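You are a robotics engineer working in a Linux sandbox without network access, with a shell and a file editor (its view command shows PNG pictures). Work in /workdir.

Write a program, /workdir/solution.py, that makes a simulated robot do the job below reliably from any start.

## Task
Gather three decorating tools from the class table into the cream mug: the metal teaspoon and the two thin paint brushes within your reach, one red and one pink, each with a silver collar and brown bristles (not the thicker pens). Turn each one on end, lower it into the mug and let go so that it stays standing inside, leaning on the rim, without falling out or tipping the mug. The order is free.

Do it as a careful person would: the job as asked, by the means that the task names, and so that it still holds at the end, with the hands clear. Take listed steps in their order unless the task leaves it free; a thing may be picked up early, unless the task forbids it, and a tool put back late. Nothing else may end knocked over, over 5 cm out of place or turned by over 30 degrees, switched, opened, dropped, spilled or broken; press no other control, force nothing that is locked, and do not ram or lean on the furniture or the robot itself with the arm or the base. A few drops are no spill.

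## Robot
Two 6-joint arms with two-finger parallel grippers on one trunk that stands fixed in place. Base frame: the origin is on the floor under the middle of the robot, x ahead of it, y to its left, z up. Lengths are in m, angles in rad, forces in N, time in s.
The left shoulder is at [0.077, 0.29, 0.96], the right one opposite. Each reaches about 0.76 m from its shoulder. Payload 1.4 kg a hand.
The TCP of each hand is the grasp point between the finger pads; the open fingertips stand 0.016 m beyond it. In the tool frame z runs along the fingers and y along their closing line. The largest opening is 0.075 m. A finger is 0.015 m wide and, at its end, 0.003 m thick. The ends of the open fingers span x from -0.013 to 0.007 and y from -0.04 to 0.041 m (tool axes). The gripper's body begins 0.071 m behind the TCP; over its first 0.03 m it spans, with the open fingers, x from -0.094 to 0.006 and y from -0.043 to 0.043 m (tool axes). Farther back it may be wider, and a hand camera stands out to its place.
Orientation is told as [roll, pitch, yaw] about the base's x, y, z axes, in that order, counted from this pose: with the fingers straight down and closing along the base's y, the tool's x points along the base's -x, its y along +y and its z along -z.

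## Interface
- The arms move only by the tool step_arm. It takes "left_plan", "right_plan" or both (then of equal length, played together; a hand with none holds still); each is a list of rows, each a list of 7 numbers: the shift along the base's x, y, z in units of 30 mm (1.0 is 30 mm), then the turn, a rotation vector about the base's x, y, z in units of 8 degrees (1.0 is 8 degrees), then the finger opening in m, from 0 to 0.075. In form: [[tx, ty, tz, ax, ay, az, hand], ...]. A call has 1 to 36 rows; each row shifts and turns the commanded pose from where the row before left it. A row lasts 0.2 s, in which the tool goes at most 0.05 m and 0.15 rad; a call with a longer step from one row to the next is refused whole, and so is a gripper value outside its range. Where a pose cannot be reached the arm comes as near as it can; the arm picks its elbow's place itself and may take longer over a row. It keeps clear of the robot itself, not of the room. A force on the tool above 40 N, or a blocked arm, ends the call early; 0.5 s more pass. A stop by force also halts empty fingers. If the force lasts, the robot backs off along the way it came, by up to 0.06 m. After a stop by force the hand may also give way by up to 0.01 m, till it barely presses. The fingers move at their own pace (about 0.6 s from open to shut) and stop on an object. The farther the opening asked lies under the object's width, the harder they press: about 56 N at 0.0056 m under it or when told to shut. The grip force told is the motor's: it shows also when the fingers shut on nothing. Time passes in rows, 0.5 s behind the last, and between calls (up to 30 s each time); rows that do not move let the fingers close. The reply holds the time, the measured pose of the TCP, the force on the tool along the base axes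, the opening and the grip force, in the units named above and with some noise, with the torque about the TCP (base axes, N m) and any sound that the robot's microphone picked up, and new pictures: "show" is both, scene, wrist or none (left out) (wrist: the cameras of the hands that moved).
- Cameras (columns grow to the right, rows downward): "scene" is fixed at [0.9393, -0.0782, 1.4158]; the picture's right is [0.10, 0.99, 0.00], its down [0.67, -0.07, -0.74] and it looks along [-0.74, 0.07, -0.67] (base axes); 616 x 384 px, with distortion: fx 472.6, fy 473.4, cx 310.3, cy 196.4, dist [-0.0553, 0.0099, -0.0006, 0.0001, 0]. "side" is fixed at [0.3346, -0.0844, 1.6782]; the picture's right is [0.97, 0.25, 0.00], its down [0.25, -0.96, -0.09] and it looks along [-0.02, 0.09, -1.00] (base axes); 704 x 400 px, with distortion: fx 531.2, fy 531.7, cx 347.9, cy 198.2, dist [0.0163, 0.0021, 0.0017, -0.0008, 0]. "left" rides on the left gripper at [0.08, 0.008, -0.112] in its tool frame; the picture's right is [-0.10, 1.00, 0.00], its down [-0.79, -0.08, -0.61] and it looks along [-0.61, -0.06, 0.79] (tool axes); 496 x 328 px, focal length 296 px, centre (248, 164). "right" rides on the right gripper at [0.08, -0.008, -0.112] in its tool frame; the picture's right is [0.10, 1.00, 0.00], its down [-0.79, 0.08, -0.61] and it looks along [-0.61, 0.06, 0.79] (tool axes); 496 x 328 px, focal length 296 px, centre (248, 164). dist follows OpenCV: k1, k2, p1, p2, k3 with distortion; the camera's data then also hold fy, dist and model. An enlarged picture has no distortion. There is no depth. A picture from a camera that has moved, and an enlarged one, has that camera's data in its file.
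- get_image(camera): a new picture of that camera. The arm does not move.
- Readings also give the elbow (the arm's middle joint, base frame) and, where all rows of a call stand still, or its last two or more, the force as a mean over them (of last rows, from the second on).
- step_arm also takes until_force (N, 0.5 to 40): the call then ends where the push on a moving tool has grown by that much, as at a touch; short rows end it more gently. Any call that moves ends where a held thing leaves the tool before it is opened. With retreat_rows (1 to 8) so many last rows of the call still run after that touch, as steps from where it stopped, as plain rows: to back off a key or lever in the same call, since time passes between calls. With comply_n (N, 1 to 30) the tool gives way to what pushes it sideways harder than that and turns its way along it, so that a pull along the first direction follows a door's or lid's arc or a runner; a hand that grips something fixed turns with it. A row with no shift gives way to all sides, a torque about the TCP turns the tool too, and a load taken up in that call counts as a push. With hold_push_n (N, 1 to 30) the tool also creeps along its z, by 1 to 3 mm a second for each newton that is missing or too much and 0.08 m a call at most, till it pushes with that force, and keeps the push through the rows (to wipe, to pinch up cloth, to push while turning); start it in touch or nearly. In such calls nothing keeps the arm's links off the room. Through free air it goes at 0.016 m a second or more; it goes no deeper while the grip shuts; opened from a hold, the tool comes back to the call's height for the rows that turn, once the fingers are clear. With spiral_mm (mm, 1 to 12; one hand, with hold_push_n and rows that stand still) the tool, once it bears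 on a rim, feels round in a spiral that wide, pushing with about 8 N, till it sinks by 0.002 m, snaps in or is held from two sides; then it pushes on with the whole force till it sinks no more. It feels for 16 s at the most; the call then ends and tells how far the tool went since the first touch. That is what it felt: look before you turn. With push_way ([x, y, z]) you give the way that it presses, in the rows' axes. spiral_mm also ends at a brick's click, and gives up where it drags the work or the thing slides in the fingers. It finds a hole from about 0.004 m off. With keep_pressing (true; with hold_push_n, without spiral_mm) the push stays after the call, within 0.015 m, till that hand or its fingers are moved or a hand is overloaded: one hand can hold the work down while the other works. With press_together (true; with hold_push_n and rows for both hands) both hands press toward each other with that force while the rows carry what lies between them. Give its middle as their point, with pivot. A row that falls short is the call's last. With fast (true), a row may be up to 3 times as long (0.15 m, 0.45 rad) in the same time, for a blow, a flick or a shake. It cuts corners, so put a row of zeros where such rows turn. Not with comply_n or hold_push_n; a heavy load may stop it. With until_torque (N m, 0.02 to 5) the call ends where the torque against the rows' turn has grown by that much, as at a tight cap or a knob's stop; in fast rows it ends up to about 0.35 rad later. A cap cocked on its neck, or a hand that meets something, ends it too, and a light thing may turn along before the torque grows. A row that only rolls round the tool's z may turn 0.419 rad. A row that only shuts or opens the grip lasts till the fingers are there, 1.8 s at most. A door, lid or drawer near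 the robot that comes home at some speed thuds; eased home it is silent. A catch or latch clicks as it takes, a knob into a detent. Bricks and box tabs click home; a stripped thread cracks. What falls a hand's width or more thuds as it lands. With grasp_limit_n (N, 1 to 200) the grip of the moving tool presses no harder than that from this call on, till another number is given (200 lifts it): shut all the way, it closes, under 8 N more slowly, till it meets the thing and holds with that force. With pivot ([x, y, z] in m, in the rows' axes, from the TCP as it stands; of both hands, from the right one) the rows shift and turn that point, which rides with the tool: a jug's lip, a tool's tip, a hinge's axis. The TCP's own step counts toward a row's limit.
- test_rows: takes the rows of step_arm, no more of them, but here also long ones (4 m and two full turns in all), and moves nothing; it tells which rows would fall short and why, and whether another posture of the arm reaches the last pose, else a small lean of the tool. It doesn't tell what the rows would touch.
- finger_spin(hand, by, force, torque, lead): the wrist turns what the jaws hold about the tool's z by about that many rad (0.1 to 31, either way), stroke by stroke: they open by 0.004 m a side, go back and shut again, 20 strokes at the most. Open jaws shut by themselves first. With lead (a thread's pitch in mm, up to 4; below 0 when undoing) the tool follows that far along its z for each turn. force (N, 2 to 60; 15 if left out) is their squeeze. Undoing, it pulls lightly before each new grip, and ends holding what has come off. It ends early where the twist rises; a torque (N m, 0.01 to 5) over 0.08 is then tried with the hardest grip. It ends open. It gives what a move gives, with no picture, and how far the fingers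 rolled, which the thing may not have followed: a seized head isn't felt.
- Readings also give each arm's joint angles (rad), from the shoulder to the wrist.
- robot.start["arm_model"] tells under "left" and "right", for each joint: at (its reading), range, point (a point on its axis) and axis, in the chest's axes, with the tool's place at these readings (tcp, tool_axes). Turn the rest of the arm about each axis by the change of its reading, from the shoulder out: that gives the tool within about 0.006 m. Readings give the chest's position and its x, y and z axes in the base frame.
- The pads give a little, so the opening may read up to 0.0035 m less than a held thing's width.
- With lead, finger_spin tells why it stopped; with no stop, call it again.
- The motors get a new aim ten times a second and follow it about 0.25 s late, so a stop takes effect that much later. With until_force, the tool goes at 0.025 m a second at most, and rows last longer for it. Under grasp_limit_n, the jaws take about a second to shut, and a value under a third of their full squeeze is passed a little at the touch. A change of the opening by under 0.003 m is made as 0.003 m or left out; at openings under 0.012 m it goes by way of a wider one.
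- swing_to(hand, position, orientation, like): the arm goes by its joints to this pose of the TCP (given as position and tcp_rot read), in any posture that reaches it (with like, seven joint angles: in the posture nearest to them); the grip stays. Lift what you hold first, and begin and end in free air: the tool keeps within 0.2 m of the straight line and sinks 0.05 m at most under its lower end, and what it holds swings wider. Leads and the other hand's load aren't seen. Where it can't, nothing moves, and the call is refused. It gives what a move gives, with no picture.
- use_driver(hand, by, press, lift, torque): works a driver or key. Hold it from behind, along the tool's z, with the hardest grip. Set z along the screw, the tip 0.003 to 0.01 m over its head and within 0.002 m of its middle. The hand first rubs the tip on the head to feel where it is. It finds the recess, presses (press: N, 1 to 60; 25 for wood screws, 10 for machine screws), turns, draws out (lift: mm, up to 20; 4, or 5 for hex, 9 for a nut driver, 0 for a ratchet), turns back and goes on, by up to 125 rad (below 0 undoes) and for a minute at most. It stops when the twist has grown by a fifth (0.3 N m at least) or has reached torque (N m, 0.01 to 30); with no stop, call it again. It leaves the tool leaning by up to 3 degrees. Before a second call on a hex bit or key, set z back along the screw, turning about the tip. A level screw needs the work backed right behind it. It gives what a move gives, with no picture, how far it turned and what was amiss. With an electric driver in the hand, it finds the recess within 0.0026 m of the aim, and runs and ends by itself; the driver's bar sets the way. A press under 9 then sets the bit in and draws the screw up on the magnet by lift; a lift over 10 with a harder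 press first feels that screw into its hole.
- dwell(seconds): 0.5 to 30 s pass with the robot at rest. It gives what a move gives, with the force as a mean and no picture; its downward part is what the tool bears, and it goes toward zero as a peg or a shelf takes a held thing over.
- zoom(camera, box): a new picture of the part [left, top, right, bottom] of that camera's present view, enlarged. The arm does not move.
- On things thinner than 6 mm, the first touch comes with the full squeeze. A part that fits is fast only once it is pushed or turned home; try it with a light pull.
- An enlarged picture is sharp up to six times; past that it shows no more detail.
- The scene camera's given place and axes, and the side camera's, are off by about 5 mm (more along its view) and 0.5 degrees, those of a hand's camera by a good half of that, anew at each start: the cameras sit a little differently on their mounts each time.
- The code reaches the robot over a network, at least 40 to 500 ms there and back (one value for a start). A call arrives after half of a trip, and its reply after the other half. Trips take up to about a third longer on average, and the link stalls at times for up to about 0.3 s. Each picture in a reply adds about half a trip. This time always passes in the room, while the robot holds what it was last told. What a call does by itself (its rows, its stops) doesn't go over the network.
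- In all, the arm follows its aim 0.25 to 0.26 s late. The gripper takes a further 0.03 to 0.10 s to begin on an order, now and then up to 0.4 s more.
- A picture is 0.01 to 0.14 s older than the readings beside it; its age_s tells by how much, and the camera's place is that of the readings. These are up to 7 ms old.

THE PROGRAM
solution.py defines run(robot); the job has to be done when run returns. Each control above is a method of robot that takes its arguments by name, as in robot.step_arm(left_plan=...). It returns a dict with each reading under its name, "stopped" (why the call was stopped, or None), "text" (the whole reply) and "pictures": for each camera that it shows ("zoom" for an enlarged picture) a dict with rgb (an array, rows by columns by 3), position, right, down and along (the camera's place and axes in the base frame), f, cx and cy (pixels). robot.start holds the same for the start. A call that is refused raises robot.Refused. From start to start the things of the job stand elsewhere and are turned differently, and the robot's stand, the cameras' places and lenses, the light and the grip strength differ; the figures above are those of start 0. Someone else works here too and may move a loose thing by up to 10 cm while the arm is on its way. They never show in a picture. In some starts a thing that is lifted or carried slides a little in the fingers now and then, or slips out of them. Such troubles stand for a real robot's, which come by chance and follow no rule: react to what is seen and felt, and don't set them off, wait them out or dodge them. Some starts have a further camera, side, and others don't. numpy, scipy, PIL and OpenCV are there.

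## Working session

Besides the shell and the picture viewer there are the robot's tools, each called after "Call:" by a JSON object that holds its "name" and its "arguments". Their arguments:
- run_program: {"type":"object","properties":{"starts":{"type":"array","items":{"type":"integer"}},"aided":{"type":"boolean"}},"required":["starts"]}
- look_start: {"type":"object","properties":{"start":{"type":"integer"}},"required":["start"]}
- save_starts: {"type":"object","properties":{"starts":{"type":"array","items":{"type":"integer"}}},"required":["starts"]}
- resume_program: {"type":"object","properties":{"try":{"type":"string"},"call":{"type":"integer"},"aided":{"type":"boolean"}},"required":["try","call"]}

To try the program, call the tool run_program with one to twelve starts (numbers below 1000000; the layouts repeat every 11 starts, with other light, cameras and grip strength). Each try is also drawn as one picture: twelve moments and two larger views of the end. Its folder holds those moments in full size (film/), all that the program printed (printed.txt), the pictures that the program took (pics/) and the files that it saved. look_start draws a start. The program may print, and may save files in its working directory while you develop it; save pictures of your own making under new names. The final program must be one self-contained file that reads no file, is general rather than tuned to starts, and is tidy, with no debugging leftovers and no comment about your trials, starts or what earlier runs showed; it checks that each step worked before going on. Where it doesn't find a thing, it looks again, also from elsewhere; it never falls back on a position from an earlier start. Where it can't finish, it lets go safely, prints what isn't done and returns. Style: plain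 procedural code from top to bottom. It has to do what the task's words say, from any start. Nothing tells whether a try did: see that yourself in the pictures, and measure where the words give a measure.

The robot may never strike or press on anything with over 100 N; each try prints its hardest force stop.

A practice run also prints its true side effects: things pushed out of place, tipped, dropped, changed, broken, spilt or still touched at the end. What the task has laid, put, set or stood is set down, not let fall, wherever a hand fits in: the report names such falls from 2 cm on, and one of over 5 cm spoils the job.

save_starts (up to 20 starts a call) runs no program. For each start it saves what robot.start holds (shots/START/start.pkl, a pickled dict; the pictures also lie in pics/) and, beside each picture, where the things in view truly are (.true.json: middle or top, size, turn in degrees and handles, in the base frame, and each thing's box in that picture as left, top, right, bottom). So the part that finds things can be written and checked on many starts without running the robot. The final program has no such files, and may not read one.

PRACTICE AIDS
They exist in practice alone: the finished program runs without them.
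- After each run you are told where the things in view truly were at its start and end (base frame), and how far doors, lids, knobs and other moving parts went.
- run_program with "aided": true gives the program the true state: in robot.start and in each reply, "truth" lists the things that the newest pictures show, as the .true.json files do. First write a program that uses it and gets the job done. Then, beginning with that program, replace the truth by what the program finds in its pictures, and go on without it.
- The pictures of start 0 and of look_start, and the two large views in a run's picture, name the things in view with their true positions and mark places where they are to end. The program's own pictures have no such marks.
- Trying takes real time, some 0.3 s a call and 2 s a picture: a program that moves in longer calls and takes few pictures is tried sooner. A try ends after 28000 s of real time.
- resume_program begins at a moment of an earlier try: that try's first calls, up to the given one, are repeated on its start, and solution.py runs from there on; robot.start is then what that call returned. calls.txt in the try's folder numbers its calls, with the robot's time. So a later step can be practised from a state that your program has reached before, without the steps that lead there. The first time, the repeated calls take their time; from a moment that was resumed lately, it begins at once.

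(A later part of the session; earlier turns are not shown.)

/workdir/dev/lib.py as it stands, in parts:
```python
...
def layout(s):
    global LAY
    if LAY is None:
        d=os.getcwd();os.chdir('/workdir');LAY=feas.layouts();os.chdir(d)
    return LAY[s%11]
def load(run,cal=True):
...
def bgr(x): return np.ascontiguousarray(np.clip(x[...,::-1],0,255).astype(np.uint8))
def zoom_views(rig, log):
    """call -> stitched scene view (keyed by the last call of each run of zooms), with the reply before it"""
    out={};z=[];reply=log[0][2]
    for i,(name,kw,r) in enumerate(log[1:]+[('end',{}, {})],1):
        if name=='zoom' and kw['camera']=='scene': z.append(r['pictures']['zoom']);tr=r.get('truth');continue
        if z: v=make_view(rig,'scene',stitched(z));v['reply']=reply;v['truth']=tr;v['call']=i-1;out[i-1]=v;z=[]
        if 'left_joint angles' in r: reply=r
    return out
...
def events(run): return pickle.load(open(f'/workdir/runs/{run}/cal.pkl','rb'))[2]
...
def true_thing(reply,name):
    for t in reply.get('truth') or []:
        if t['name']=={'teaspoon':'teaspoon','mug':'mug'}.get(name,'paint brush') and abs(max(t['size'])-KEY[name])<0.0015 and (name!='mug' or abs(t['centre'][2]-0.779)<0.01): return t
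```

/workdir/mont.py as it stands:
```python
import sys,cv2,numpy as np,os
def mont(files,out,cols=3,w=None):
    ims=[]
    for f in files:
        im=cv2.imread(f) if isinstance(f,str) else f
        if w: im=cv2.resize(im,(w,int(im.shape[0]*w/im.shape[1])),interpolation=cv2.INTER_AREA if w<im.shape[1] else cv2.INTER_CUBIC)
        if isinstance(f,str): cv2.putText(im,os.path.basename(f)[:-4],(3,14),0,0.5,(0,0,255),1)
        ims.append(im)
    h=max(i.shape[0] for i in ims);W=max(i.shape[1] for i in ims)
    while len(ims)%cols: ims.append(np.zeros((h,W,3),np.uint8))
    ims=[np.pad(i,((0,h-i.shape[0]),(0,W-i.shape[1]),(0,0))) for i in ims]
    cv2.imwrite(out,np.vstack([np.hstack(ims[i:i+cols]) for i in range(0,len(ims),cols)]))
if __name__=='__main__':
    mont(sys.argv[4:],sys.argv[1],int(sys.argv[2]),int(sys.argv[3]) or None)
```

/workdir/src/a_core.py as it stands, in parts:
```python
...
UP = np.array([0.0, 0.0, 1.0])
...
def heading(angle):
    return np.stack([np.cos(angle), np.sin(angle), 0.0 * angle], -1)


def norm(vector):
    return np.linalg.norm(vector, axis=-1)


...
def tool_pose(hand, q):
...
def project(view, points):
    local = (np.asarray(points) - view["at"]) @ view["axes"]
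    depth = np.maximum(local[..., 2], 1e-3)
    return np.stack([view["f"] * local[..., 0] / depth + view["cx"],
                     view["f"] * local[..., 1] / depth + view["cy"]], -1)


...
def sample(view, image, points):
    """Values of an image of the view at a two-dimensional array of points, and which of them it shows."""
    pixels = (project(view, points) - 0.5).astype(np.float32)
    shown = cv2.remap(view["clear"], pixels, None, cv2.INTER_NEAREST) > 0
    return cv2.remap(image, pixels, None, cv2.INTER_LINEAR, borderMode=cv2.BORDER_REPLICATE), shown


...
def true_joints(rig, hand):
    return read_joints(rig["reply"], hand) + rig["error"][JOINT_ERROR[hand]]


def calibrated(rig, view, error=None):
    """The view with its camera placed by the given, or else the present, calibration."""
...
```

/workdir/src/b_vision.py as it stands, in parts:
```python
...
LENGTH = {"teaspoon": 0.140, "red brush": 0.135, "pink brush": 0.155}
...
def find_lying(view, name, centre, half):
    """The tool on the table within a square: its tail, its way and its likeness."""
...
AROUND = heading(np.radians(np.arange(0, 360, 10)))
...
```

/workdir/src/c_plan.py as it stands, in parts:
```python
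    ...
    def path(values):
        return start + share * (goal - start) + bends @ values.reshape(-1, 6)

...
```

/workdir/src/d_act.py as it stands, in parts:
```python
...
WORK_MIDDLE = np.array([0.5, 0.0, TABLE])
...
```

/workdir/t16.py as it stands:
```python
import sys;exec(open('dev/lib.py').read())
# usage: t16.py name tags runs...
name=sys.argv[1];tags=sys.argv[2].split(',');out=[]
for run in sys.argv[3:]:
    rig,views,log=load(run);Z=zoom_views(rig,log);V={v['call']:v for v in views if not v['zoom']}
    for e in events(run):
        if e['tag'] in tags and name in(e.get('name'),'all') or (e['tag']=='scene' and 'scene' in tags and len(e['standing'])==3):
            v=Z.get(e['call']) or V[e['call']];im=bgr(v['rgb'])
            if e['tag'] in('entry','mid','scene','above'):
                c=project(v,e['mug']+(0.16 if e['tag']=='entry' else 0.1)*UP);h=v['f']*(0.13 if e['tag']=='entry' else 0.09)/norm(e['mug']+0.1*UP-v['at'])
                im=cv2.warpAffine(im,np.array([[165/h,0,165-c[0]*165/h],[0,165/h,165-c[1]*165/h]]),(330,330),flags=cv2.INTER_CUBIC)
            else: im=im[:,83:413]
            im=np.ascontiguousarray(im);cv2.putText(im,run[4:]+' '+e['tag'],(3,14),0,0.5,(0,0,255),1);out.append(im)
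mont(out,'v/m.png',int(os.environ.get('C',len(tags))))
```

Call:
{"name": "run_program", "arguments": {"starts": [1,3,5,6,7,8,9,10], "aided": true}}

```text
start 1: the program ran to its end; ended at 294 s after 163 calls; force stops 0; side effects: none; picture: runs/009_start1/film.png
truly, at the start (base frame, m): paint brush middle [0.306, 0.213, 0.733], turned 7.0 degrees; desk mug top [0.346, -0.035, 0.738], turned 122.0 degrees; paint brush middle [0.409, 0.127, 0.733], turned -107.0 degrees; teaspoon middle [0.517, -0.127, 0.739], turned 119.0 degrees; mug middle [0.335, -0.018, 0.778], turned 122.0 degrees; dusting pouch middle [0.335, 0.353, 0.78], turned 125.0 degrees; fluted pastry cutter middle [0.391, 0.312, 0.748], turned 45.0 degrees; cornflour pot middle [0.335, 0.353, 0.749], turned 45.0 degrees; large round pastry cutter middle [0.469, 0.266, 0.745], turned 45.0 degrees; white paper sheet middle [0.142, 0.323, 0.73], its own corners [[0.17, 0.166, 0.73], [0.3, 0.304, 0.73], [0.115, 0.48, 0.73], [-0.015, 0.342, 0.73]], 100% lying open; plain cupcake middle [0.257, 0.462, 0.763], turned -68.0 degrees; work mat middle [0.537, -0.066, 0.731], turned 45.0 degrees; buttercream tub lid middle [0.467, 0.424, 0.772], turned 145.0 degrees; glass ramekin middle [0.557, 0.303, 0.749], turned 45.0 degrees; dusting pouch middle [0.617, 0.152, 0.774], turned 85.0 degrees; buttercream tub middle [0.467, 0.424, 0.751], turned 145.0 degrees
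truly, at the end (base frame, m): paint brush middle [0.343, -0.048, 0.802], turned -72.0 degrees; desk mug top [0.346, -0.034, 0.738], turned 123.0 degrees; paint brush middle [0.337, -0.05, 0.799], turned 86.0 degrees; teaspoon middle [0.343, -0.039, 0.797], turned -132.0 degrees; cupcake box lid middle [0.266, 0.518, 0.793], turned to -0.0 degrees (shut 0.0, open 125.0); plain cupcake middle [0.259, 0.574, 0.763], turned -145.0 degrees; plain cupcake middle [0.202, 0.519, 0.763], turned 138.0 degrees; cupcake box middle [0.258, 0.518, 0.765], turned 44.0 degrees; plain cupcake middle [0.314, 0.517, 0.763], turned 9.0 degrees; plain cupcake middle [0.257, 0.462, 0.763], turned -68.0 degrees; large mint fondant bag middle [0.011, 0.677, 0.74], turned 135.0 degrees; wooden rolling pin middle [0.001, 0.473, 0.743], turned 49.0 degrees; dusting pouch middle [0.335, 0.353, 0.78], turned 125.0 degrees; dusting pouch middle [-0.018, 0.842, 0.776], turned 165.0 degrees
truly, parts that move: cupcake box lid turns from 0 (shut) to 125 (open) degrees: -0 at the start, -0 to -0 on the way, -0 at the end; plain cupcake box lid turns from 0 (shut) to 125 (open) degrees: 143.2 at the start, 143.2 to 143.2 on the way, 143.2 at the end
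cal [True, True]
teaspoon right head [24.  0.] scores 0.842 0.59 0.697
    push 1 F4 o45.9|eased 1 F4 o45.9|shut 1 F3 o0.0|
teaspoon right tail [ 24. -14.] scores 0.849 0.475 0.753
   [call 57 step_arm stopped: stopped in row 3 (right hand): the held thing left the tool; the commanded pose is now the measured one]
    push 5 F4 o23.8|eased 5 F4 o23.8|shut 12 F4 o0.6|
red brush left tail [24.  0.] scores 0.863 0.939 0.711
    push 2 F5 o23.8|eased 2 F4 o23.8|shut 2 F3 o3.1|entry 184 F1 o3.1| cost 0.416 held 0.721 [ 5. -2. -4.]
pink brush left head [-10.   0.] scores 0.79 0.916 0.832
    push 2 F6 o24.4|eased 2 F3 o24.4|shut 2 F3 o3.9|entry 200 F-1 o3.9| cost 1.803 held 0.587 [ 8.  1. -0.]
teaspoon left head [31.  7.] scores 0.685 0.564 0.391
    push 9 F6 o45.9|eased 9 F4 o45.6|shut 16 F4 o5.3|entry 228 F1 o5.3| cost 1.757 held 0.03 [-11.   8. -92.]
cpu 26.6

start 3: the program ran to its end; ended at 233 s after 127 calls; force stops 0; side effects: none; picture: runs/009_start3/film.png
truly, at the start (base frame, m): paint brush middle [0.515, 0.319, 0.733], turned 16.0 degrees; desk mug top [0.504, 0.002, 0.739], turned -91.0 degrees; paint brush middle [0.522, 0.15, 0.733], turned -166.0 degrees; teaspoon middle [0.581, -0.177, 0.739], turned -172.0 degrees; mug middle [0.504, -0.016, 0.779], turned -91.0 degrees; work mat middle [0.583, -0.076, 0.731], turned 0.0 degrees; wooden rolling pin middle [0.71, -0.079, 0.743], turned 80.0 degrees; white paper sheet middle [0.579, 0.478, 0.73], its own corners [[0.487, 0.348, 0.73], [0.677, 0.353, 0.73], [0.671, 0.608, 0.73], [0.481, 0.603, 0.73]], 100% lying open
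truly, at the end (base frame, m): paint brush middle [0.505, -0.005, 0.816], turned -14.0 degrees; desk mug top [0.504, 0.002, 0.739], turned -91.0 degrees; paint brush middle [0.497, 0.01, 0.805], turned 16.0 degrees; teaspoon middle [0.505, 0.022, 0.811], turned 85.0 degrees
truly, parts that move: cupcake box lid turns from 0 (shut) to 125 (open) degrees: -0 at the start, -0 to -0 on the way, -0 at the end; plain cupcake box lid turns from 0 (shut) to 125 (open) degrees: 143.2 at the start, 143.2 to 143.2 on the way, 143.2 at the end
cal [True, True]
teaspoon right head [24.  0.] scores 0.806 0.393 0.341
    push 2 F6 o46.0|eased 2 F4 o46.0|shut 3 F3 o27.4|entry 183 F-2 o27.4| cost 0.431 held 0.057 [-11.   1. -62.]
red brush left head [31.  0.] scores 0.854 0.937 0.81
    push 1 F7 o23.7|eased 1 F4 o23.7|shut 2 F3 o3.9|entry 210 F1 o3.9| cost 1.534 held 0.585 [-5.  0.  5.]
pink brush left tail [24.  0.] scores 0.817 0.9 0.721
    push 2 F6 o24.4|eased 2 F4 o24.4|shut 2 F2 o3.0|entry 209 F-2 o3.0| cost 2.65 held 0.649 [-10.  -4.   0.]
cpu 18.3

start 5: the program ran to its end; ended at 230 s after 145 calls; force stops 0; side effects: none; picture: runs/009_start5/film.png
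truly, at the start (base frame, m): paint brush middle [0.339, 0.177, 0.733], turned 56.0 degrees; desk mug top [0.531, -0.013, 0.739], turned -118.0 degrees; paint brush middle [0.474, 0.175, 0.733], turned -70.0 degrees; teaspoon middle [0.646, -0.146, 0.739], turned -175.0 degrees; dusting pouch middle [0.406, 0.353, 0.78], turned 125.0 degrees; fluted pastry cutter middle [0.462, 0.312, 0.748], turned 45.0 degrees; cornflour pot middle [0.406, 0.353, 0.749], turned 45.0 degrees; large round pastry cutter middle [0.54, 0.267, 0.745], turned 45.0 degrees; white paper sheet middle [0.213, 0.323, 0.73], its own corners [[0.24, 0.166, 0.73], [0.371, 0.304, 0.73], [0.186, 0.48, 0.73], [0.055, 0.342, 0.73]], 100% lying open; mug middle [0.523, -0.029, 0.779], turned -118.0 degrees; plain cupcake middle [0.327, 0.462, 0.763], turned -68.0 degrees; buttercream tub lid middle [0.538, 0.425, 0.772], turned 145.0 degrees; glass ramekin middle [0.627, 0.304, 0.749], turned 45.0 degrees; buttercream tub middle [0.538, 0.425, 0.751], turned 145.0 degrees; dusting pouch middle [0.687, 0.152, 0.774], turned 85.0 degrees; cupcake box lid middle [0.336, 0.518, 0.793], turned to -0.0 degrees (shut 0.0, open 125.0)
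truly, at the end (base frame, m): paint brush middle [0.525, -0.025, 0.803], turned -118.0 degrees; desk mug top [0.531, -0.013, 0.739], turned -118.0 degrees; paint brush middle [0.517, -0.025, 0.8], turned 11.0 degrees; teaspoon middle [0.514, 0.005, 0.805], turned 140.0 degrees; cupcake box lid middle [0.336, 0.518, 0.793], turned to -0.0 degrees (shut 0.0, open 125.0); plain cupcake middle [0.273, 0.519, 0.763], turned 138.0 degrees; plain cupcake middle [0.33, 0.574, 0.763], turned -145.0 degrees; cupcake box middle [0.329, 0.518, 0.765], turned 44.0 degrees; plain cupcake middle [0.327, 0.462, 0.763], turned -68.0 degrees; plain cupcake middle [0.384, 0.517, 0.763], turned 9.0 degrees; wooden rolling pin middle [0.071, 0.473, 0.743], turned 49.0 degrees; mobile phone middle [-0.005, 0.508, 0.734], turned 49.0 degrees; dusting pouch middle [0.406, 0.353, 0.78], turned 124.0 degrees
truly, parts that move: cupcake box lid turns from 0 (shut) to 125 (open) degrees: -0 at the start, -0 to -0 on the way, -0 at the end
cal [True, True]
teaspoon right head [24.  0.] scores 0.851 0.456 0.612
    push 5 F5 o46.0|eased 5 F5 o46.0|shut 5 F4 o27.3|entry 178 F-1 o27.3| cost 0.481 held 0.034 [ 9. -1. -9.]
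red brush left tail [31.  0.] scores 0.812 0.946 0.699
    push -1 F7 o23.9|eased -0 F5 o23.9|shut -0 F4 o3.1|entry 185 F-2 o3.1| cost 1.448 held 0.722 [ 3. -4. -6.]
pink brush left head [10. -7.] scores 0.792 0.942 0.851
    push 0 F6 o23.9|eased 0 F3 o23.9|shut 2 F1 o0.0|
pink brush left head [17.  0.] scores 0.793 0.944 0.921
    push 0 F6 o23.9|eased 1 F3 o23.9|shut 1 F2 o4.4|entry 179 F-2 o4.4| cost 2.616 held 0.487 [7. 0. 8.]
cpu 22.6

start 6: the program ran to its end; ended at 241 s after 145 calls; force stops 0; side effects: none; picture: runs/009_start6/film.png
truly, at the start (base frame, m): paint brush middle [0.47, 0.178, 0.733], turned 14.0 degrees; desk mug top [0.454, -0.161, 0.739], turned 146.0 degrees; paint brush middle [0.527, 0.034, 0.733], turned 40.0 degrees; teaspoon middle [0.454, -0.271, 0.739], turned 164.0 degrees; mug middle [0.439, -0.151, 0.779], turned 146.0 degrees; work mat middle [0.483, -0.176, 0.731], turned 0.0 degrees; white paper sheet middle [0.479, 0.378, 0.73], its own corners [[0.387, 0.248, 0.73], [0.577, 0.253, 0.73], [0.571, 0.508, 0.73], [0.381, 0.503, 0.73]], 100% lying open; wooden rolling pin middle [0.485, 0.584, 0.743], turned 4.0 degrees; mobile phone middle [0.456, 0.662, 0.734], turned 4.0 degrees; wooden rolling pin middle [0.61, -0.179, 0.743], turned 80.0 degrees; yellow fondant bag middle [0.697, -0.219, 0.74], turned 2.0 degrees; plain cupcake middle [0.66, 0.474, 0.763], turned 93.0 degrees; plain cupcake middle [0.658, 0.395, 0.763], turned -113.0 degrees; dusting pouch middle [0.694, -0.078, 0.774], turned 40.0 degrees; dusting pouch middle [0.637, 0.263, 0.78], turned 80.0 degrees
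truly, at the end (base frame, m): paint brush middle [0.465, -0.15, 0.802], turned -137.0 degrees; paint brush middle [0.465, -0.139, 0.802], turned -93.0 degrees; teaspoon middle [0.454, -0.135, 0.805], turned 85.0 degrees
truly, parts that move: plain cupcake box lid turns from 0 (shut) to 125 (open) degrees: 143.2 at the start, 143.2 to 143.2 on the way, 143.2 at the end
cal [True, True]
teaspoon right tail [-10.  14.] scores 0.854 0.693 0.36
    push 4 F6 o24.1|eased 4 F4 o24.1|shut 6 F3 o0.0|
teaspoon right head [24.  7.] scores 0.844 0.735 0.478
    push 3 F8 o45.5|eased 3 F4 o45.5|shut 3 F3 o27.4|entry 187 F0 o27.4| cost 0.415 held 0.054 [ -9.   2. -63.]
red brush right tail [24.  0.] scores 0.814 0.935 0.673
    push 3 F4 o24.4|eased 3 F4 o24.4|shut 3 F3 o3.0|entry 220 F1 o3.0| cost 1.669 held 0.665 [11.  6. -7.]
pink brush right tail [24.  7.] scores 0.827 0.891 0.713
    push 1 F5 o24.4|eased 2 F4 o24.4|shut 2 F3 o3.0|entry 222 F1 o3.0| cost 1.233 held 0.666 [ 2. -1. -1.]
cpu 21.4

start 7: the program ran to its end; ended at 200 s after 157 calls; force stops 0; side effects: none; picture: runs/009_start7/film.png
truly, at the start (base frame, m): paint brush middle [0.556, 0.253, 0.733], turned 173.0 degrees; desk mug top [0.525, -0.045, 0.739], turned -106.0 degrees; paint brush middle [0.531, 0.138, 0.733], turned 44.0 degrees; teaspoon middle [0.564, -0.322, 0.738], turned -79.0 degrees; mug middle [0.52, -0.062, 0.779], turned -106.0 degrees; work mat middle [0.583, -0.126, 0.731], turned 0.0 degrees; wooden rolling pin middle [0.585, 0.634, 0.743], turned 4.0 degrees; white paper sheet middle [0.579, 0.428, 0.73], its own corners [[0.487, 0.298, 0.73], [0.677, 0.303, 0.73], [0.671, 0.558, 0.73], [0.481, 0.553, 0.73]], 100% lying open; mobile phone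 middle [0.556, 0.712, 0.734], turned 4.0 degrees; wooden rolling pin middle [0.71, -0.129, 0.743], turned 80.0 degrees; mobile phone middle [0.549, 0.852, 0.734], turned -1.0 degrees
truly, at the end (base frame, m): paint brush middle [0.525, -0.03, 0.803], turned 68.0 degrees; desk mug top [0.525, -0.045, 0.739], turned -106.0 degrees; paint brush middle [0.528, -0.038, 0.794], turned -115.0 degrees; teaspoon middle [0.547, -0.059, 0.805], turned 163.0 degrees
truly, parts that move: cupcake box lid turns from 0 (shut) to 125 (open) degrees: -0 at the start, -0 to -0 on the way, -0 at the end; plain cupcake box lid turns from 0 (shut) to 125 (open) degrees: 143.2 at the start, 143.2 to 143.2 on the way, 143.2 at the end
cal [True, True]
teaspoon right tail [24.  7.] scores 0.929 0.37 0.257
    push -1 F6 o24.4|eased -1 F4 o24.4|shut -0 F3 o7.5|entry 168 F-1 o7.5| cost 0.292 held 0.052 [53. -3. 47.]
red brush right tail [31.  0.] scores 0.948 0.934 0.758
    push 0 F4 o24.4|eased 0 F2 o24.4|shut 0 F2 o3.2|entry 218 F1 o3.2| cost 1.243 held 0.815 [ 1.  2. -3.]
pink brush left head [24.  0.] scores 0.926 0.946 0.856
    push 2 F6 o24.1|eased 3 F5 o24.1|shut 2 F3 o4.1|entry 216 F0 o4.1| cost 1.767 held 0.66 [-4. -1.  6.]
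cpu 23.4

start 8: the program ran to its end; ended at 185 s after 127 calls; force stops 0; side effects: none; picture: runs/009_start8/film.png
truly, at the start (base frame, m): paint brush middle [0.262, 0.193, 0.733], turned 60.0 degrees; desk mug top [0.417, -0.061, 0.739], turned 134.0 degrees; paint brush middle [0.37, 0.17, 0.733], turned -177.0 degrees; teaspoon middle [0.575, -0.1, 0.739], turned 65.0 degrees; mug middle [0.405, -0.048, 0.779], turned 134.0 degrees; dusting pouch middle [0.335, 0.353, 0.78], turned 125.0 degrees; fluted pastry cutter middle [0.391, 0.312, 0.748], turned 45.0 degrees; cornflour pot middle [0.335, 0.353, 0.749], turned 45.0 degrees; large round pastry cutter middle [0.469, 0.267, 0.745], turned 45.0 degrees; work mat middle [0.537, -0.066, 0.731], turned 45.0 degrees; buttercream tub lid middle [0.467, 0.425, 0.772], turned 145.0 degrees; white paper sheet middle [0.142, 0.323, 0.73], its own corners [[0.17, 0.166, 0.73], [0.3, 0.304, 0.73], [0.115, 0.48, 0.73], [-0.016, 0.342, 0.73]], 100% lying open; glass ramekin middle [0.557, 0.304, 0.749], turned 45.0 degrees; plain cupcake middle [0.257, 0.462, 0.763], turned -68.0 degrees; buttercream tub middle [0.467, 0.425, 0.751], turned 145.0 degrees; dusting pouch middle [0.617, 0.152, 0.774], turned 85.0 degrees
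truly, at the end (base frame, m): paint brush middle [0.42, -0.077, 0.804], turned -45.0 degrees; desk mug top [0.417, -0.061, 0.739], turned 134.0 degrees; paint brush middle [0.421, -0.069, 0.794], turned 137.0 degrees; teaspoon middle [0.412, -0.038, 0.805], turned -78.0 degrees; cupcake box lid middle [0.266, 0.518, 0.793], turned to -0.0 degrees (shut 0.0, open 125.0); plain cupcake middle [0.259, 0.574, 0.763], turned -145.0 degrees; plain cupcake middle [0.202, 0.519, 0.763], turned 138.0 degrees; cupcake box middle [0.258, 0.518, 0.765], turned 44.0 degrees; plain cupcake middle [0.257, 0.462, 0.763], turned -68.0 degrees; large mint fondant bag middle [0.011, 0.677, 0.74], turned 135.0 degrees; dusting pouch middle [0.335, 0.353, 0.78], turned 125.0 degrees; wooden rolling pin middle [0.001, 0.473, 0.743], turned 49.0 degrees; gel pen middle [0.462, 0.606, 0.735], turned 37.0 degrees; bottle photo prop middle [0.306, 0.82, 0.732], turned 41.0 degrees; cornflour pot middle [0.335, 0.353, 0.749], turned 45.0 degrees; buttercream tub lid middle [0.467, 0.425, 0.772], turned 145.0 degrees
truly, parts that move: cupcake box lid turns from 0 (shut) to 125 (open) degrees: -0 at the start, -0 to -0 on the way, -0 at the end
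cal [True, True]
teaspoon right tail [24.  0.] scores 0.833 0.37 0.739
    push 3 F5 o24.1|eased 4 F5 o24.1|shut 4 F2 o7.9|entry 181 F-1 o7.9| cost 0.297 held 0.074 [-18.   6.   3.]
red brush left tail [-10.   0.] scores 0.848 0.936 0.929
    push 3 F4 o23.8|eased 3 F3 o23.8|shut 3 F2 o2.9|entry 203 F1 o2.9| cost 1.677 held 0.709 [12.  1.  2.]
pink brush left head [-10.   7.] scores 0.835 0.906 0.802
    push 2 F8 o24.1|eased 2 F3 o24.5|shut 4 F2 o4.0|entry 208 F1 o4.0| cost 1.45 held 0.564 [8. 2. 6.]
cpu 19.7

start 9: the program ran to its end; ended at 265 s after 163 calls; force stops 0; side effects: none; picture: runs/009_start9/film.png
truly, at the start (base frame, m): paint brush middle [0.492, 0.172, 0.733], turned -28.0 degrees; desk mug top [0.521, -0.108, 0.739], turned 3.0 degrees; paint brush middle [0.585, 0.023, 0.733], turned -161.0 degrees; teaspoon middle [0.627, -0.235, 0.739], turned 88.0 degrees; mug middle [0.539, -0.107, 0.779], turned 3.0 degrees; work mat middle [0.583, -0.176, 0.731], turned 0.0 degrees; wooden rolling pin middle [0.585, 0.584, 0.743], turned 4.0 degrees; mobile phone middle [0.556, 0.662, 0.734], turned 4.0 degrees; white paper sheet middle [0.579, 0.378, 0.73], its own corners [[0.487, 0.248, 0.73], [0.677, 0.253, 0.73], [0.671, 0.508, 0.73], [0.481, 0.503, 0.73]], 100% lying open; wooden rolling pin middle [0.71, -0.179, 0.743], turned 80.0 degrees; mobile phone middle [0.549, 0.802, 0.734], turned -1.0 degrees
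truly, at the end (base frame, m): paint brush middle [0.513, -0.096, 0.803], turned -110.0 degrees; desk mug top [0.516, -0.112, 0.739], turned -2.0 degrees; paint brush middle [0.524, -0.114, 0.794], turned -31.0 degrees; teaspoon middle [0.513, -0.123, 0.794], turned 68.0 degrees
truly, parts that move: cupcake box lid turns from 0 (shut) to 125 (open) degrees: -0 at the start, -0 to -0 on the way, -0 at the end
cal [True, True]
teaspoon right tail [ 24. -14.] scores 0.905 0.704 0.621
    push 2 F3 o23.7|eased 2 F2 o23.5|shut 5 F2 o0.0|
teaspoon right tail [ 24. -14.] scores 0.903 0.717 0.518
    push 2 F3 o23.8|eased 2 F2 o23.8|shut 2 F2 o7.6|entry 181 F-0 o7.6| cost 0.288 held 0.059 [32. -8.  9.]
red brush right head [31. -7.] scores 0.869 0.881 0.836
    push 2 F5 o24.4|eased 3 F4 o24.4|shut 2 F4 o3.8|entry 212 F0 o3.8| cost 0.667 held 0.554 [-4. -3.  3.]
pink brush left tail [24.  0.] scores 0.882 0.949 0.664
    push 1 F6 o23.7|eased 2 F5 o23.7|shut 2 F3 o2.9|entry 219 F2 o2.9| cost 2.987 held 0.736 [8. 2. 3.]
cpu 25.4

start 10: the program ran to its end; ended at 222 s after 145 calls; force stops 0; side effects: none; picture: runs/009_start10/film.png
truly, at the start (base frame, m): paint brush middle [0.412, 0.157, 0.733], turned 178.0 degrees; paint brush middle [0.424, -0.008, 0.733], turned 32.0 degrees; teaspoon middle [0.485, -0.291, 0.739], turned 84.0 degrees; mug middle [0.368, -0.172, 0.779], turned 118.0 degrees; work mat middle [0.433, -0.226, 0.731], turned 0.0 degrees; white paper sheet middle [0.429, 0.328, 0.73], its own corners [[0.337, 0.198, 0.73], [0.527, 0.203, 0.73], [0.521, 0.458, 0.73], [0.331, 0.453, 0.73]], 100% lying open; wooden rolling pin middle [0.435, 0.534, 0.743], turned 4.0 degrees; wooden rolling pin middle [0.56, -0.229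, 0.743], turned 80.0 degrees; mobile phone middle [0.406, 0.612, 0.734], turned 4.0 degrees; yellow fondant bag middle [0.647, -0.269, 0.74], turned 2.0 degrees; dusting pouch middle [0.644, -0.128, 0.774], turned 40.0 degrees; plain cupcake middle [0.61, 0.424, 0.763], turned 93.0 degrees; plain cupcake middle [0.608, 0.345, 0.763], turned -113.0 degrees; cornflour pot middle [0.644, -0.128, 0.749], turned 0.0 degrees; cupcake box lid middle [0.654, 0.379, 0.793], turned to -0.0 degrees (shut 0.0, open 125.0); dusting pouch middle [0.587, 0.213, 0.78], turned 80.0 degrees
truly, at the end (base frame, m): paint brush middle [0.372, -0.202, 0.802], turned 53.0 degrees; desk mug top [0.376, -0.188, 0.739], turned 118.0 degrees; paint brush middle [0.374, -0.18, 0.794], turned -91.0 degrees; teaspoon middle [0.368, -0.164, 0.804], turned -88.0 degrees; wooden rolling pin middle [0.435, 0.534, 0.743], turned 4.0 degrees
truly, parts that move: cupcake box lid turns from 0 (shut) to 125 (open) degrees: -0 at the start, -0 to -0 on the way, -0 at the end; plain cupcake box lid turns from 0 (shut) to 125 (open) degrees: 143.2 at the start, 143.2 to 143.2 on the way, 143.2 at the end
cal [True, True]
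teaspoon right tail [24.  0.] scores 0.898 0.729 0.696
    push 2 F5 o24.1|eased 3 F4 o24.1|shut 2 F4 o7.8|entry 180 F-1 o7.8| cost 0.287 held 0.088 [ 4. -6. -2.]
red brush right tail [24.  7.] scores 0.893 0.929 0.729
    push 1 F5 o24.1|eased 2 F4 o24.1|shut 2 F4 o2.8|entry 216 F2 o2.8| cost 1.005 held 0.696 [15.  8. -2.]
pink brush right head [10.  7.] scores 0.81 0.915 0.881
    push 1 F5 o24.1|eased 2 F2 o24.1|shut 2 F2 o0.0|
pink brush left tail [-10.   0.] scores 0.811 0.923 0.896
    push -1 F5 o24.4|eased -0 F3 o24.4|shut -0 F3 o2.8|entry 213 F2 o2.8| cost 1.323 held 0.662 [  8.   2. -10.]
cpu 20.4
```

```bash
cd /workdir; C=6 python3 t16.py teaspoon near,shut 009_start1 009_start6 009_start9
python3 - <<'EOF'
exec(open('dev/lib.py').read())
for run in ['009_start1','009_start6','009_start9']:
  log=pickle.load(open(f'runs/{run}/log.pkl','rb'))
  for e in events(run):
    if e.get('name')=='teaspoon' and e['tag'] in('hover','near','shut'):
        t=true_thing(log[e['call']][2],e['name']);print(run,e['call'],e['tag'],t and (t['centre'],t['yaw'],t['tilt'],t['foot_top_z']),(e['tail']+0.07*e['way']) if 'tail' in e else '')
EOF
```

```text
009_start1 30 hover ([0.517, -0.127, 0.739], 119.0, 0, [0.732, 0.746]) [ 0.509 -0.134  0.739]
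009_start1 33 near ([0.576, -0.097, 0.739], 113.0, 0, [0.732, 0.746]) [ 0.505 -0.13   0.739]
009_start1 38 shut ([0.578, -0.093, 0.739], 113.0, 13, [0.728, 0.749]) 
009_start1 48 hover ([0.578, -0.093, 0.739], 113.0, 13, [0.728, 0.749]) [ 0.571 -0.1    0.739]
009_start1 51 near ([0.578, -0.093, 0.739], 113.0, 13, [0.728, 0.749]) [ 0.571 -0.101  0.739]
009_start1 56 shut ([0.595, -0.086, 0.742], 117.0, 74, [0.722, 0.762]) 
009_start1 132 hover ([0.599, -0.083, 0.739], 122.0, 18, [0.727, 0.751]) [ 0.59  -0.089  0.739]
009_start1 135 near ([0.599, -0.083, 0.739], 122.0, 18, [0.727, 0.751]) [ 0.596 -0.094  0.739]
009_start1 140 shut ([0.61, -0.085, 0.745], 122.0, 63, [0.727, 0.762]) 
009_start6 30 hover ([0.454, -0.271, 0.739], 164.0, 0, [0.732, 0.746]) [ 0.453 -0.279  0.739]
009_start6 33 near ([0.454, -0.271, 0.739], 164.0, 0, [0.732, 0.746]) [ 0.448 -0.279  0.739]
009_start6 38 shut ([0.455, -0.268, 0.739], 167.0, 5, [0.73, 0.747]) 
009_start6 48 hover ([0.454, -0.269, 0.739], 167.0, 13, [0.728, 0.749]) [ 0.455 -0.28   0.739]
009_start6 51 near ([0.454, -0.269, 0.739], 167.0, 13, [0.728, 0.749]) [ 0.455 -0.278  0.739]
009_start6 56 shut ([0.455, -0.266, 0.739], 166.0, 8, [0.73, 0.748]) 
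009_start9 36 hover ([0.627, -0.235, 0.739], 88.0, 0, [0.732, 0.746]) [ 0.629 -0.229  0.739]
009_start9 39 near ([0.627, -0.235, 0.739], 88.0, 0, [0.732, 0.746]) [ 0.629 -0.23   0.739]
009_start9 44 shut ([0.631, -0.235, 0.739], 93.0, 13, [0.728, 0.749]) 
009_start9 57 hover ([0.631, -0.235, 0.739], 93.0, 13, [0.728, 0.749]) [ 0.635 -0.231  0.739]
009_start9 60 near ([0.631, -0.235, 0.739], 93.0, 13, [0.728, 0.749]) [ 0.634 -0.231  0.739]
009_start9 65 shut ([0.635, -0.235, 0.739], 97.0, 13, [0.728, 0.749]) 
```

View /workdir/v/m.png

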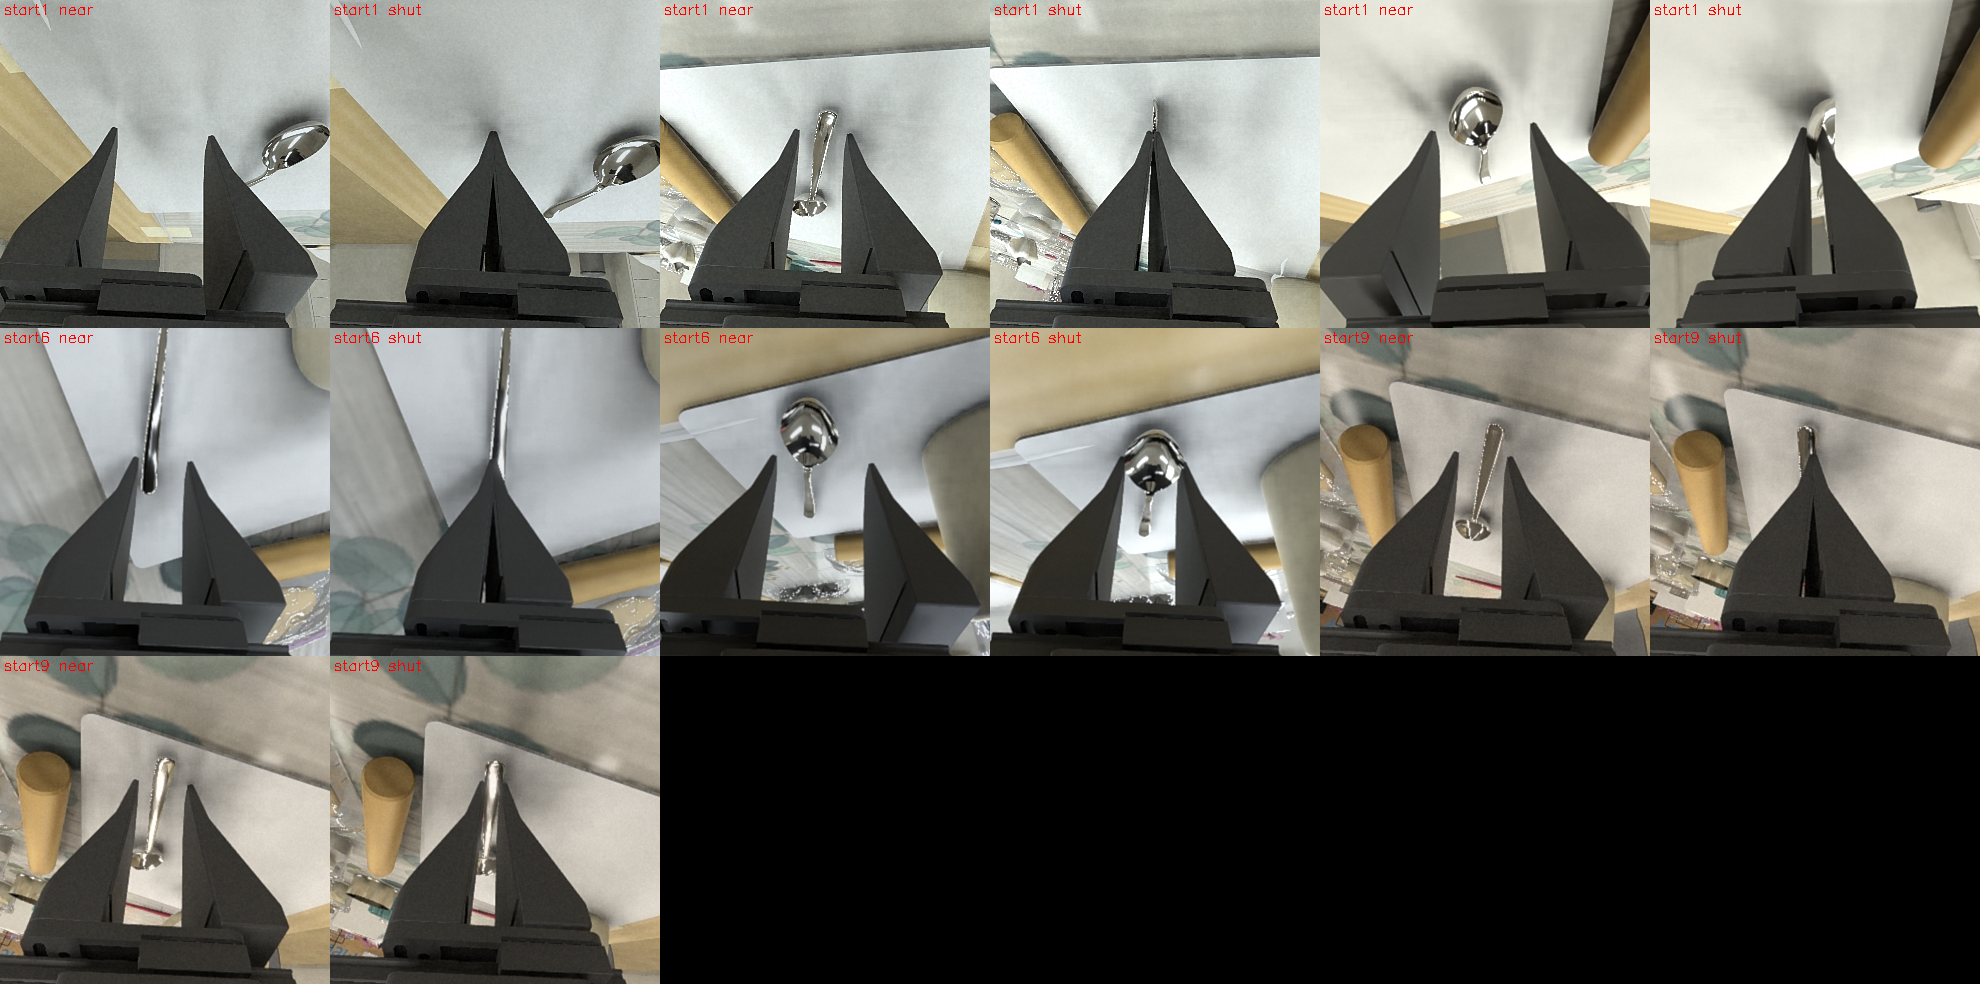

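```bash
cd /workdir
cat > mkbench.py <<'EOF'
exec(open('dev/lib.py').read())
B=[]
def slim(v):
    v={k:v[k] for k in('rgb','clear','at','axes','f','cx','cy','camera','tool') if k in v};v['rgb']=np.clip(v['rgb'],0,255).astype(np.uint8);return v
def pose_of(t,name):
    c=np.array(t['centre'])
    if name=='teaspoon': u=c-np.array(t['handles'][0]);u=u/norm(u) if t['foot_top_z'][1]>0.8 else heading(np.radians(t['yaw']))
    else: u=heading(np.radians(t['yaw']))
    return c,u
for run in sorted(os.path.basename(os.path.dirname(p)) for p in glob.glob('runs/*/cal.pkl')):
    if run[:3]=='006':
        rig,views,log=load(run);L=layout(int(run.split('start')[1]))
        B.append(dict(run=run,tag='scene',view=slim(calibrated(rig,rig['survey'])),truth={n:L[k][:2] for n,k in(('teaspoon','spoon'),('red brush','red'),('pink brush','pink'))},standing={},mug=L['mug'][0]));continue
    if run[:3] not in sys.argv[1:]: continue
    rig,views,log=load(run);Z=zoom_views(rig,log);V={v['call']:v for v in views if not v['zoom']}
    for e in events(run):
        v=Z.get(e['call']) or V.get(e['call'])
        if v is None: continue
        rig['error']=e['error'];truth={}
        for n in list(LENGTH)+['mug']:
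            t=true_thing(log[e['call']][2],n)
            if t: truth[n]=pose_of(t,n)+(t,)
        d=dict(e,run=run,view=slim(calibrated(rig,v)),truth=truth)
        if 'hand' in e: rig['reply']=v['reply'];d['pose']=tool_pose(e['hand'],true_joints(rig,e['hand']));d['opening']=v['reply'][e['hand']+'_opening']
        B.append(d)
pickle.dump(B,open('dev/bench.pkl','wb'));print(len(B))
EOF
python3 mkbench.py 008 009; ls -la dev/bench.pkl
cat > t17.py <<'EOF'
exec(open('dev/lib.py').read())
if len(sys.argv)>1: exec(open(sys.argv[1]).read())
B=pickle.load(open('dev/bench.pkl','rb'));name='teaspoon'
def job(k):
    b=B[k];v=dict(b['view'],rgb=b['view']['rgb'].astype(np.float32));pos=None;neg=None
    t=b['truth'].get(name);lying=t is not None and 0.7<t[0][2]<0.75
    if b['tag']=='scene': centre,half=WORK_MIDDLE,0.45
    else: centre,half=b['tail']+0.07*b['way'],0.14
    if lying:
        tl,w,s=find_lying(v,name,t[0]+0.047*t[1],0.025)
        pos=(s,None if tl is None else (tl+0.07*w-t[0])[:2]*1000,None if tl is None else np.degrees(np.arccos(min(w@t[1],1))))
        m=np.zeros_like(v['clear']);cv2.fillConvexPoly(m,cv2.convexHull(project(v,(t[0]+0.047*t[1]+0.035*AROUND)).astype(np.int32)),1)
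        global within_reach
        old=within_reach;within_reach=lambda p:old(p)&(norm(p-t[0]-0.035*t[1])>0.06)
    tl,w,s=find_lying(v,name,centre,half);neg=(s,tl,w)
    if lying: within_reach=old
    return k,pos,neg
ks=[k for k,b in enumerate(B) if b['tag']=='scene' or b['tag'] in('hover','near') and b['name']==name]
from multiprocessing import Pool
cv2.setNumThreads(1)
R=Pool(2).map(job,ks);pickle.dump(R,open('dev/t17.pkl','wb'))
for tag in('scene','hover','near'):
    r=[x for x in R if B[x[0]]['tag']==tag]
    print(tag,'pos',np.sort([x[1][0] for x in r if x[1]]).round(2))
    print('   bad',[(B[x[0]]['run'],round(x[1][0],2),x[1][1],x[1][2]) for x in r if x[1] and (x[1][1] is None or norm(x[1][1])>20 or x[1][2]>5)])
    print('   neg',np.sort([x[2][0] for x in r])[::-1][:10].round(2))
out=[]
def crop(k,tl,w,s):
    v=B[k]['view'];a,h=np.meshgrid(np.arange(-0.03,0.17,0.0006),np.arange(-0.035,0.035,0.0006))
    im=bgr(sample(v,v['rgb'],tl+a[...,None]*w+h[...,None]*np.cross(UP,w))[0]);cv2.putText(im,'%s %s %.2f'%(B[k]['run'],B[k]['tag'],s),(3,12),0,0.45,(0,0,255),1);return im
for k,pos,neg in sorted([x for x in R if x[1]],key=lambda x:x[1][0])[:12]:
    t=B[k]['truth'][name];out.append(crop(k,t[0]-0.07*t[1]+(np.r_[pos[1],0]/1000 if pos[1] is not None else 0),t[1],pos[0]))
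for k,pos,neg in sorted(R,key=lambda x:-x[2][0])[:12]: out.append(crop(k,neg[1],neg[2],neg[0]))
mont(out,'v/m.png',4)
EOF
time python3 t17.py
```

```text
406
-rw-r--r-- 1 agent agent 578742740 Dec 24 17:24 dev/bench.pkl
scene pos [0.27 0.29 0.36 0.36 0.37 0.37 0.38 0.42 0.42 0.44 0.45 0.45 0.49 0.55 0.57 0.58 0.58 0.59 0.59 0.65 0.65 0.65 0.66 0.68 0.69 0.7  0.7  0.73 0.74 0.75]
   bad [('006_start5', np.float64(0.45), array([ 8.56 , 11.859]), np.float64(5.209506890216193))]
   neg [0.31 0.2  0.19 0.19 0.19 0.19 0.17 0.16 0.16 0.16]
hover pos [0.24 0.33 0.37 0.39 0.41 0.43 0.49 0.49 0.52 0.61 0.64 0.65 0.68 0.69 0.72 0.72]
   bad []
   neg [0.29 0.22 0.15 0.11 0.09 0.05 0.05 0.04 0.04 0.03]
near pos [0.   0.   0.27 0.3  0.33 0.34 0.35 0.47 0.47 0.48 0.49 0.52 0.63 0.64 0.75 0.76]
   bad [('008_start0', np.float64(0.47), array([-23.812,   3.407]), np.float64(3.5066903536974734)), ('008_start1', np.float64(0.64), array([  1.093, -24.948]), np.float64(1.3580986219566582)), ('008_start2', 0.0, None, None), ('009_start1', np.float64(0.27), array([-6.821, -3.277]), np.float64(10.283802756086468)), ('009_start5', np.float64(0.49), array([26.721, 18.32 ]), np.float64(3.0000000000000444)), ('009_start6', 0.0, None, None)]
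   neg [0.17 0.15 0.11 0.11 0.11 0.09 0.09 0.09 0.08 0.07]
real	0m33.426s
user	0m59.780s
sys	0m3.000s
```

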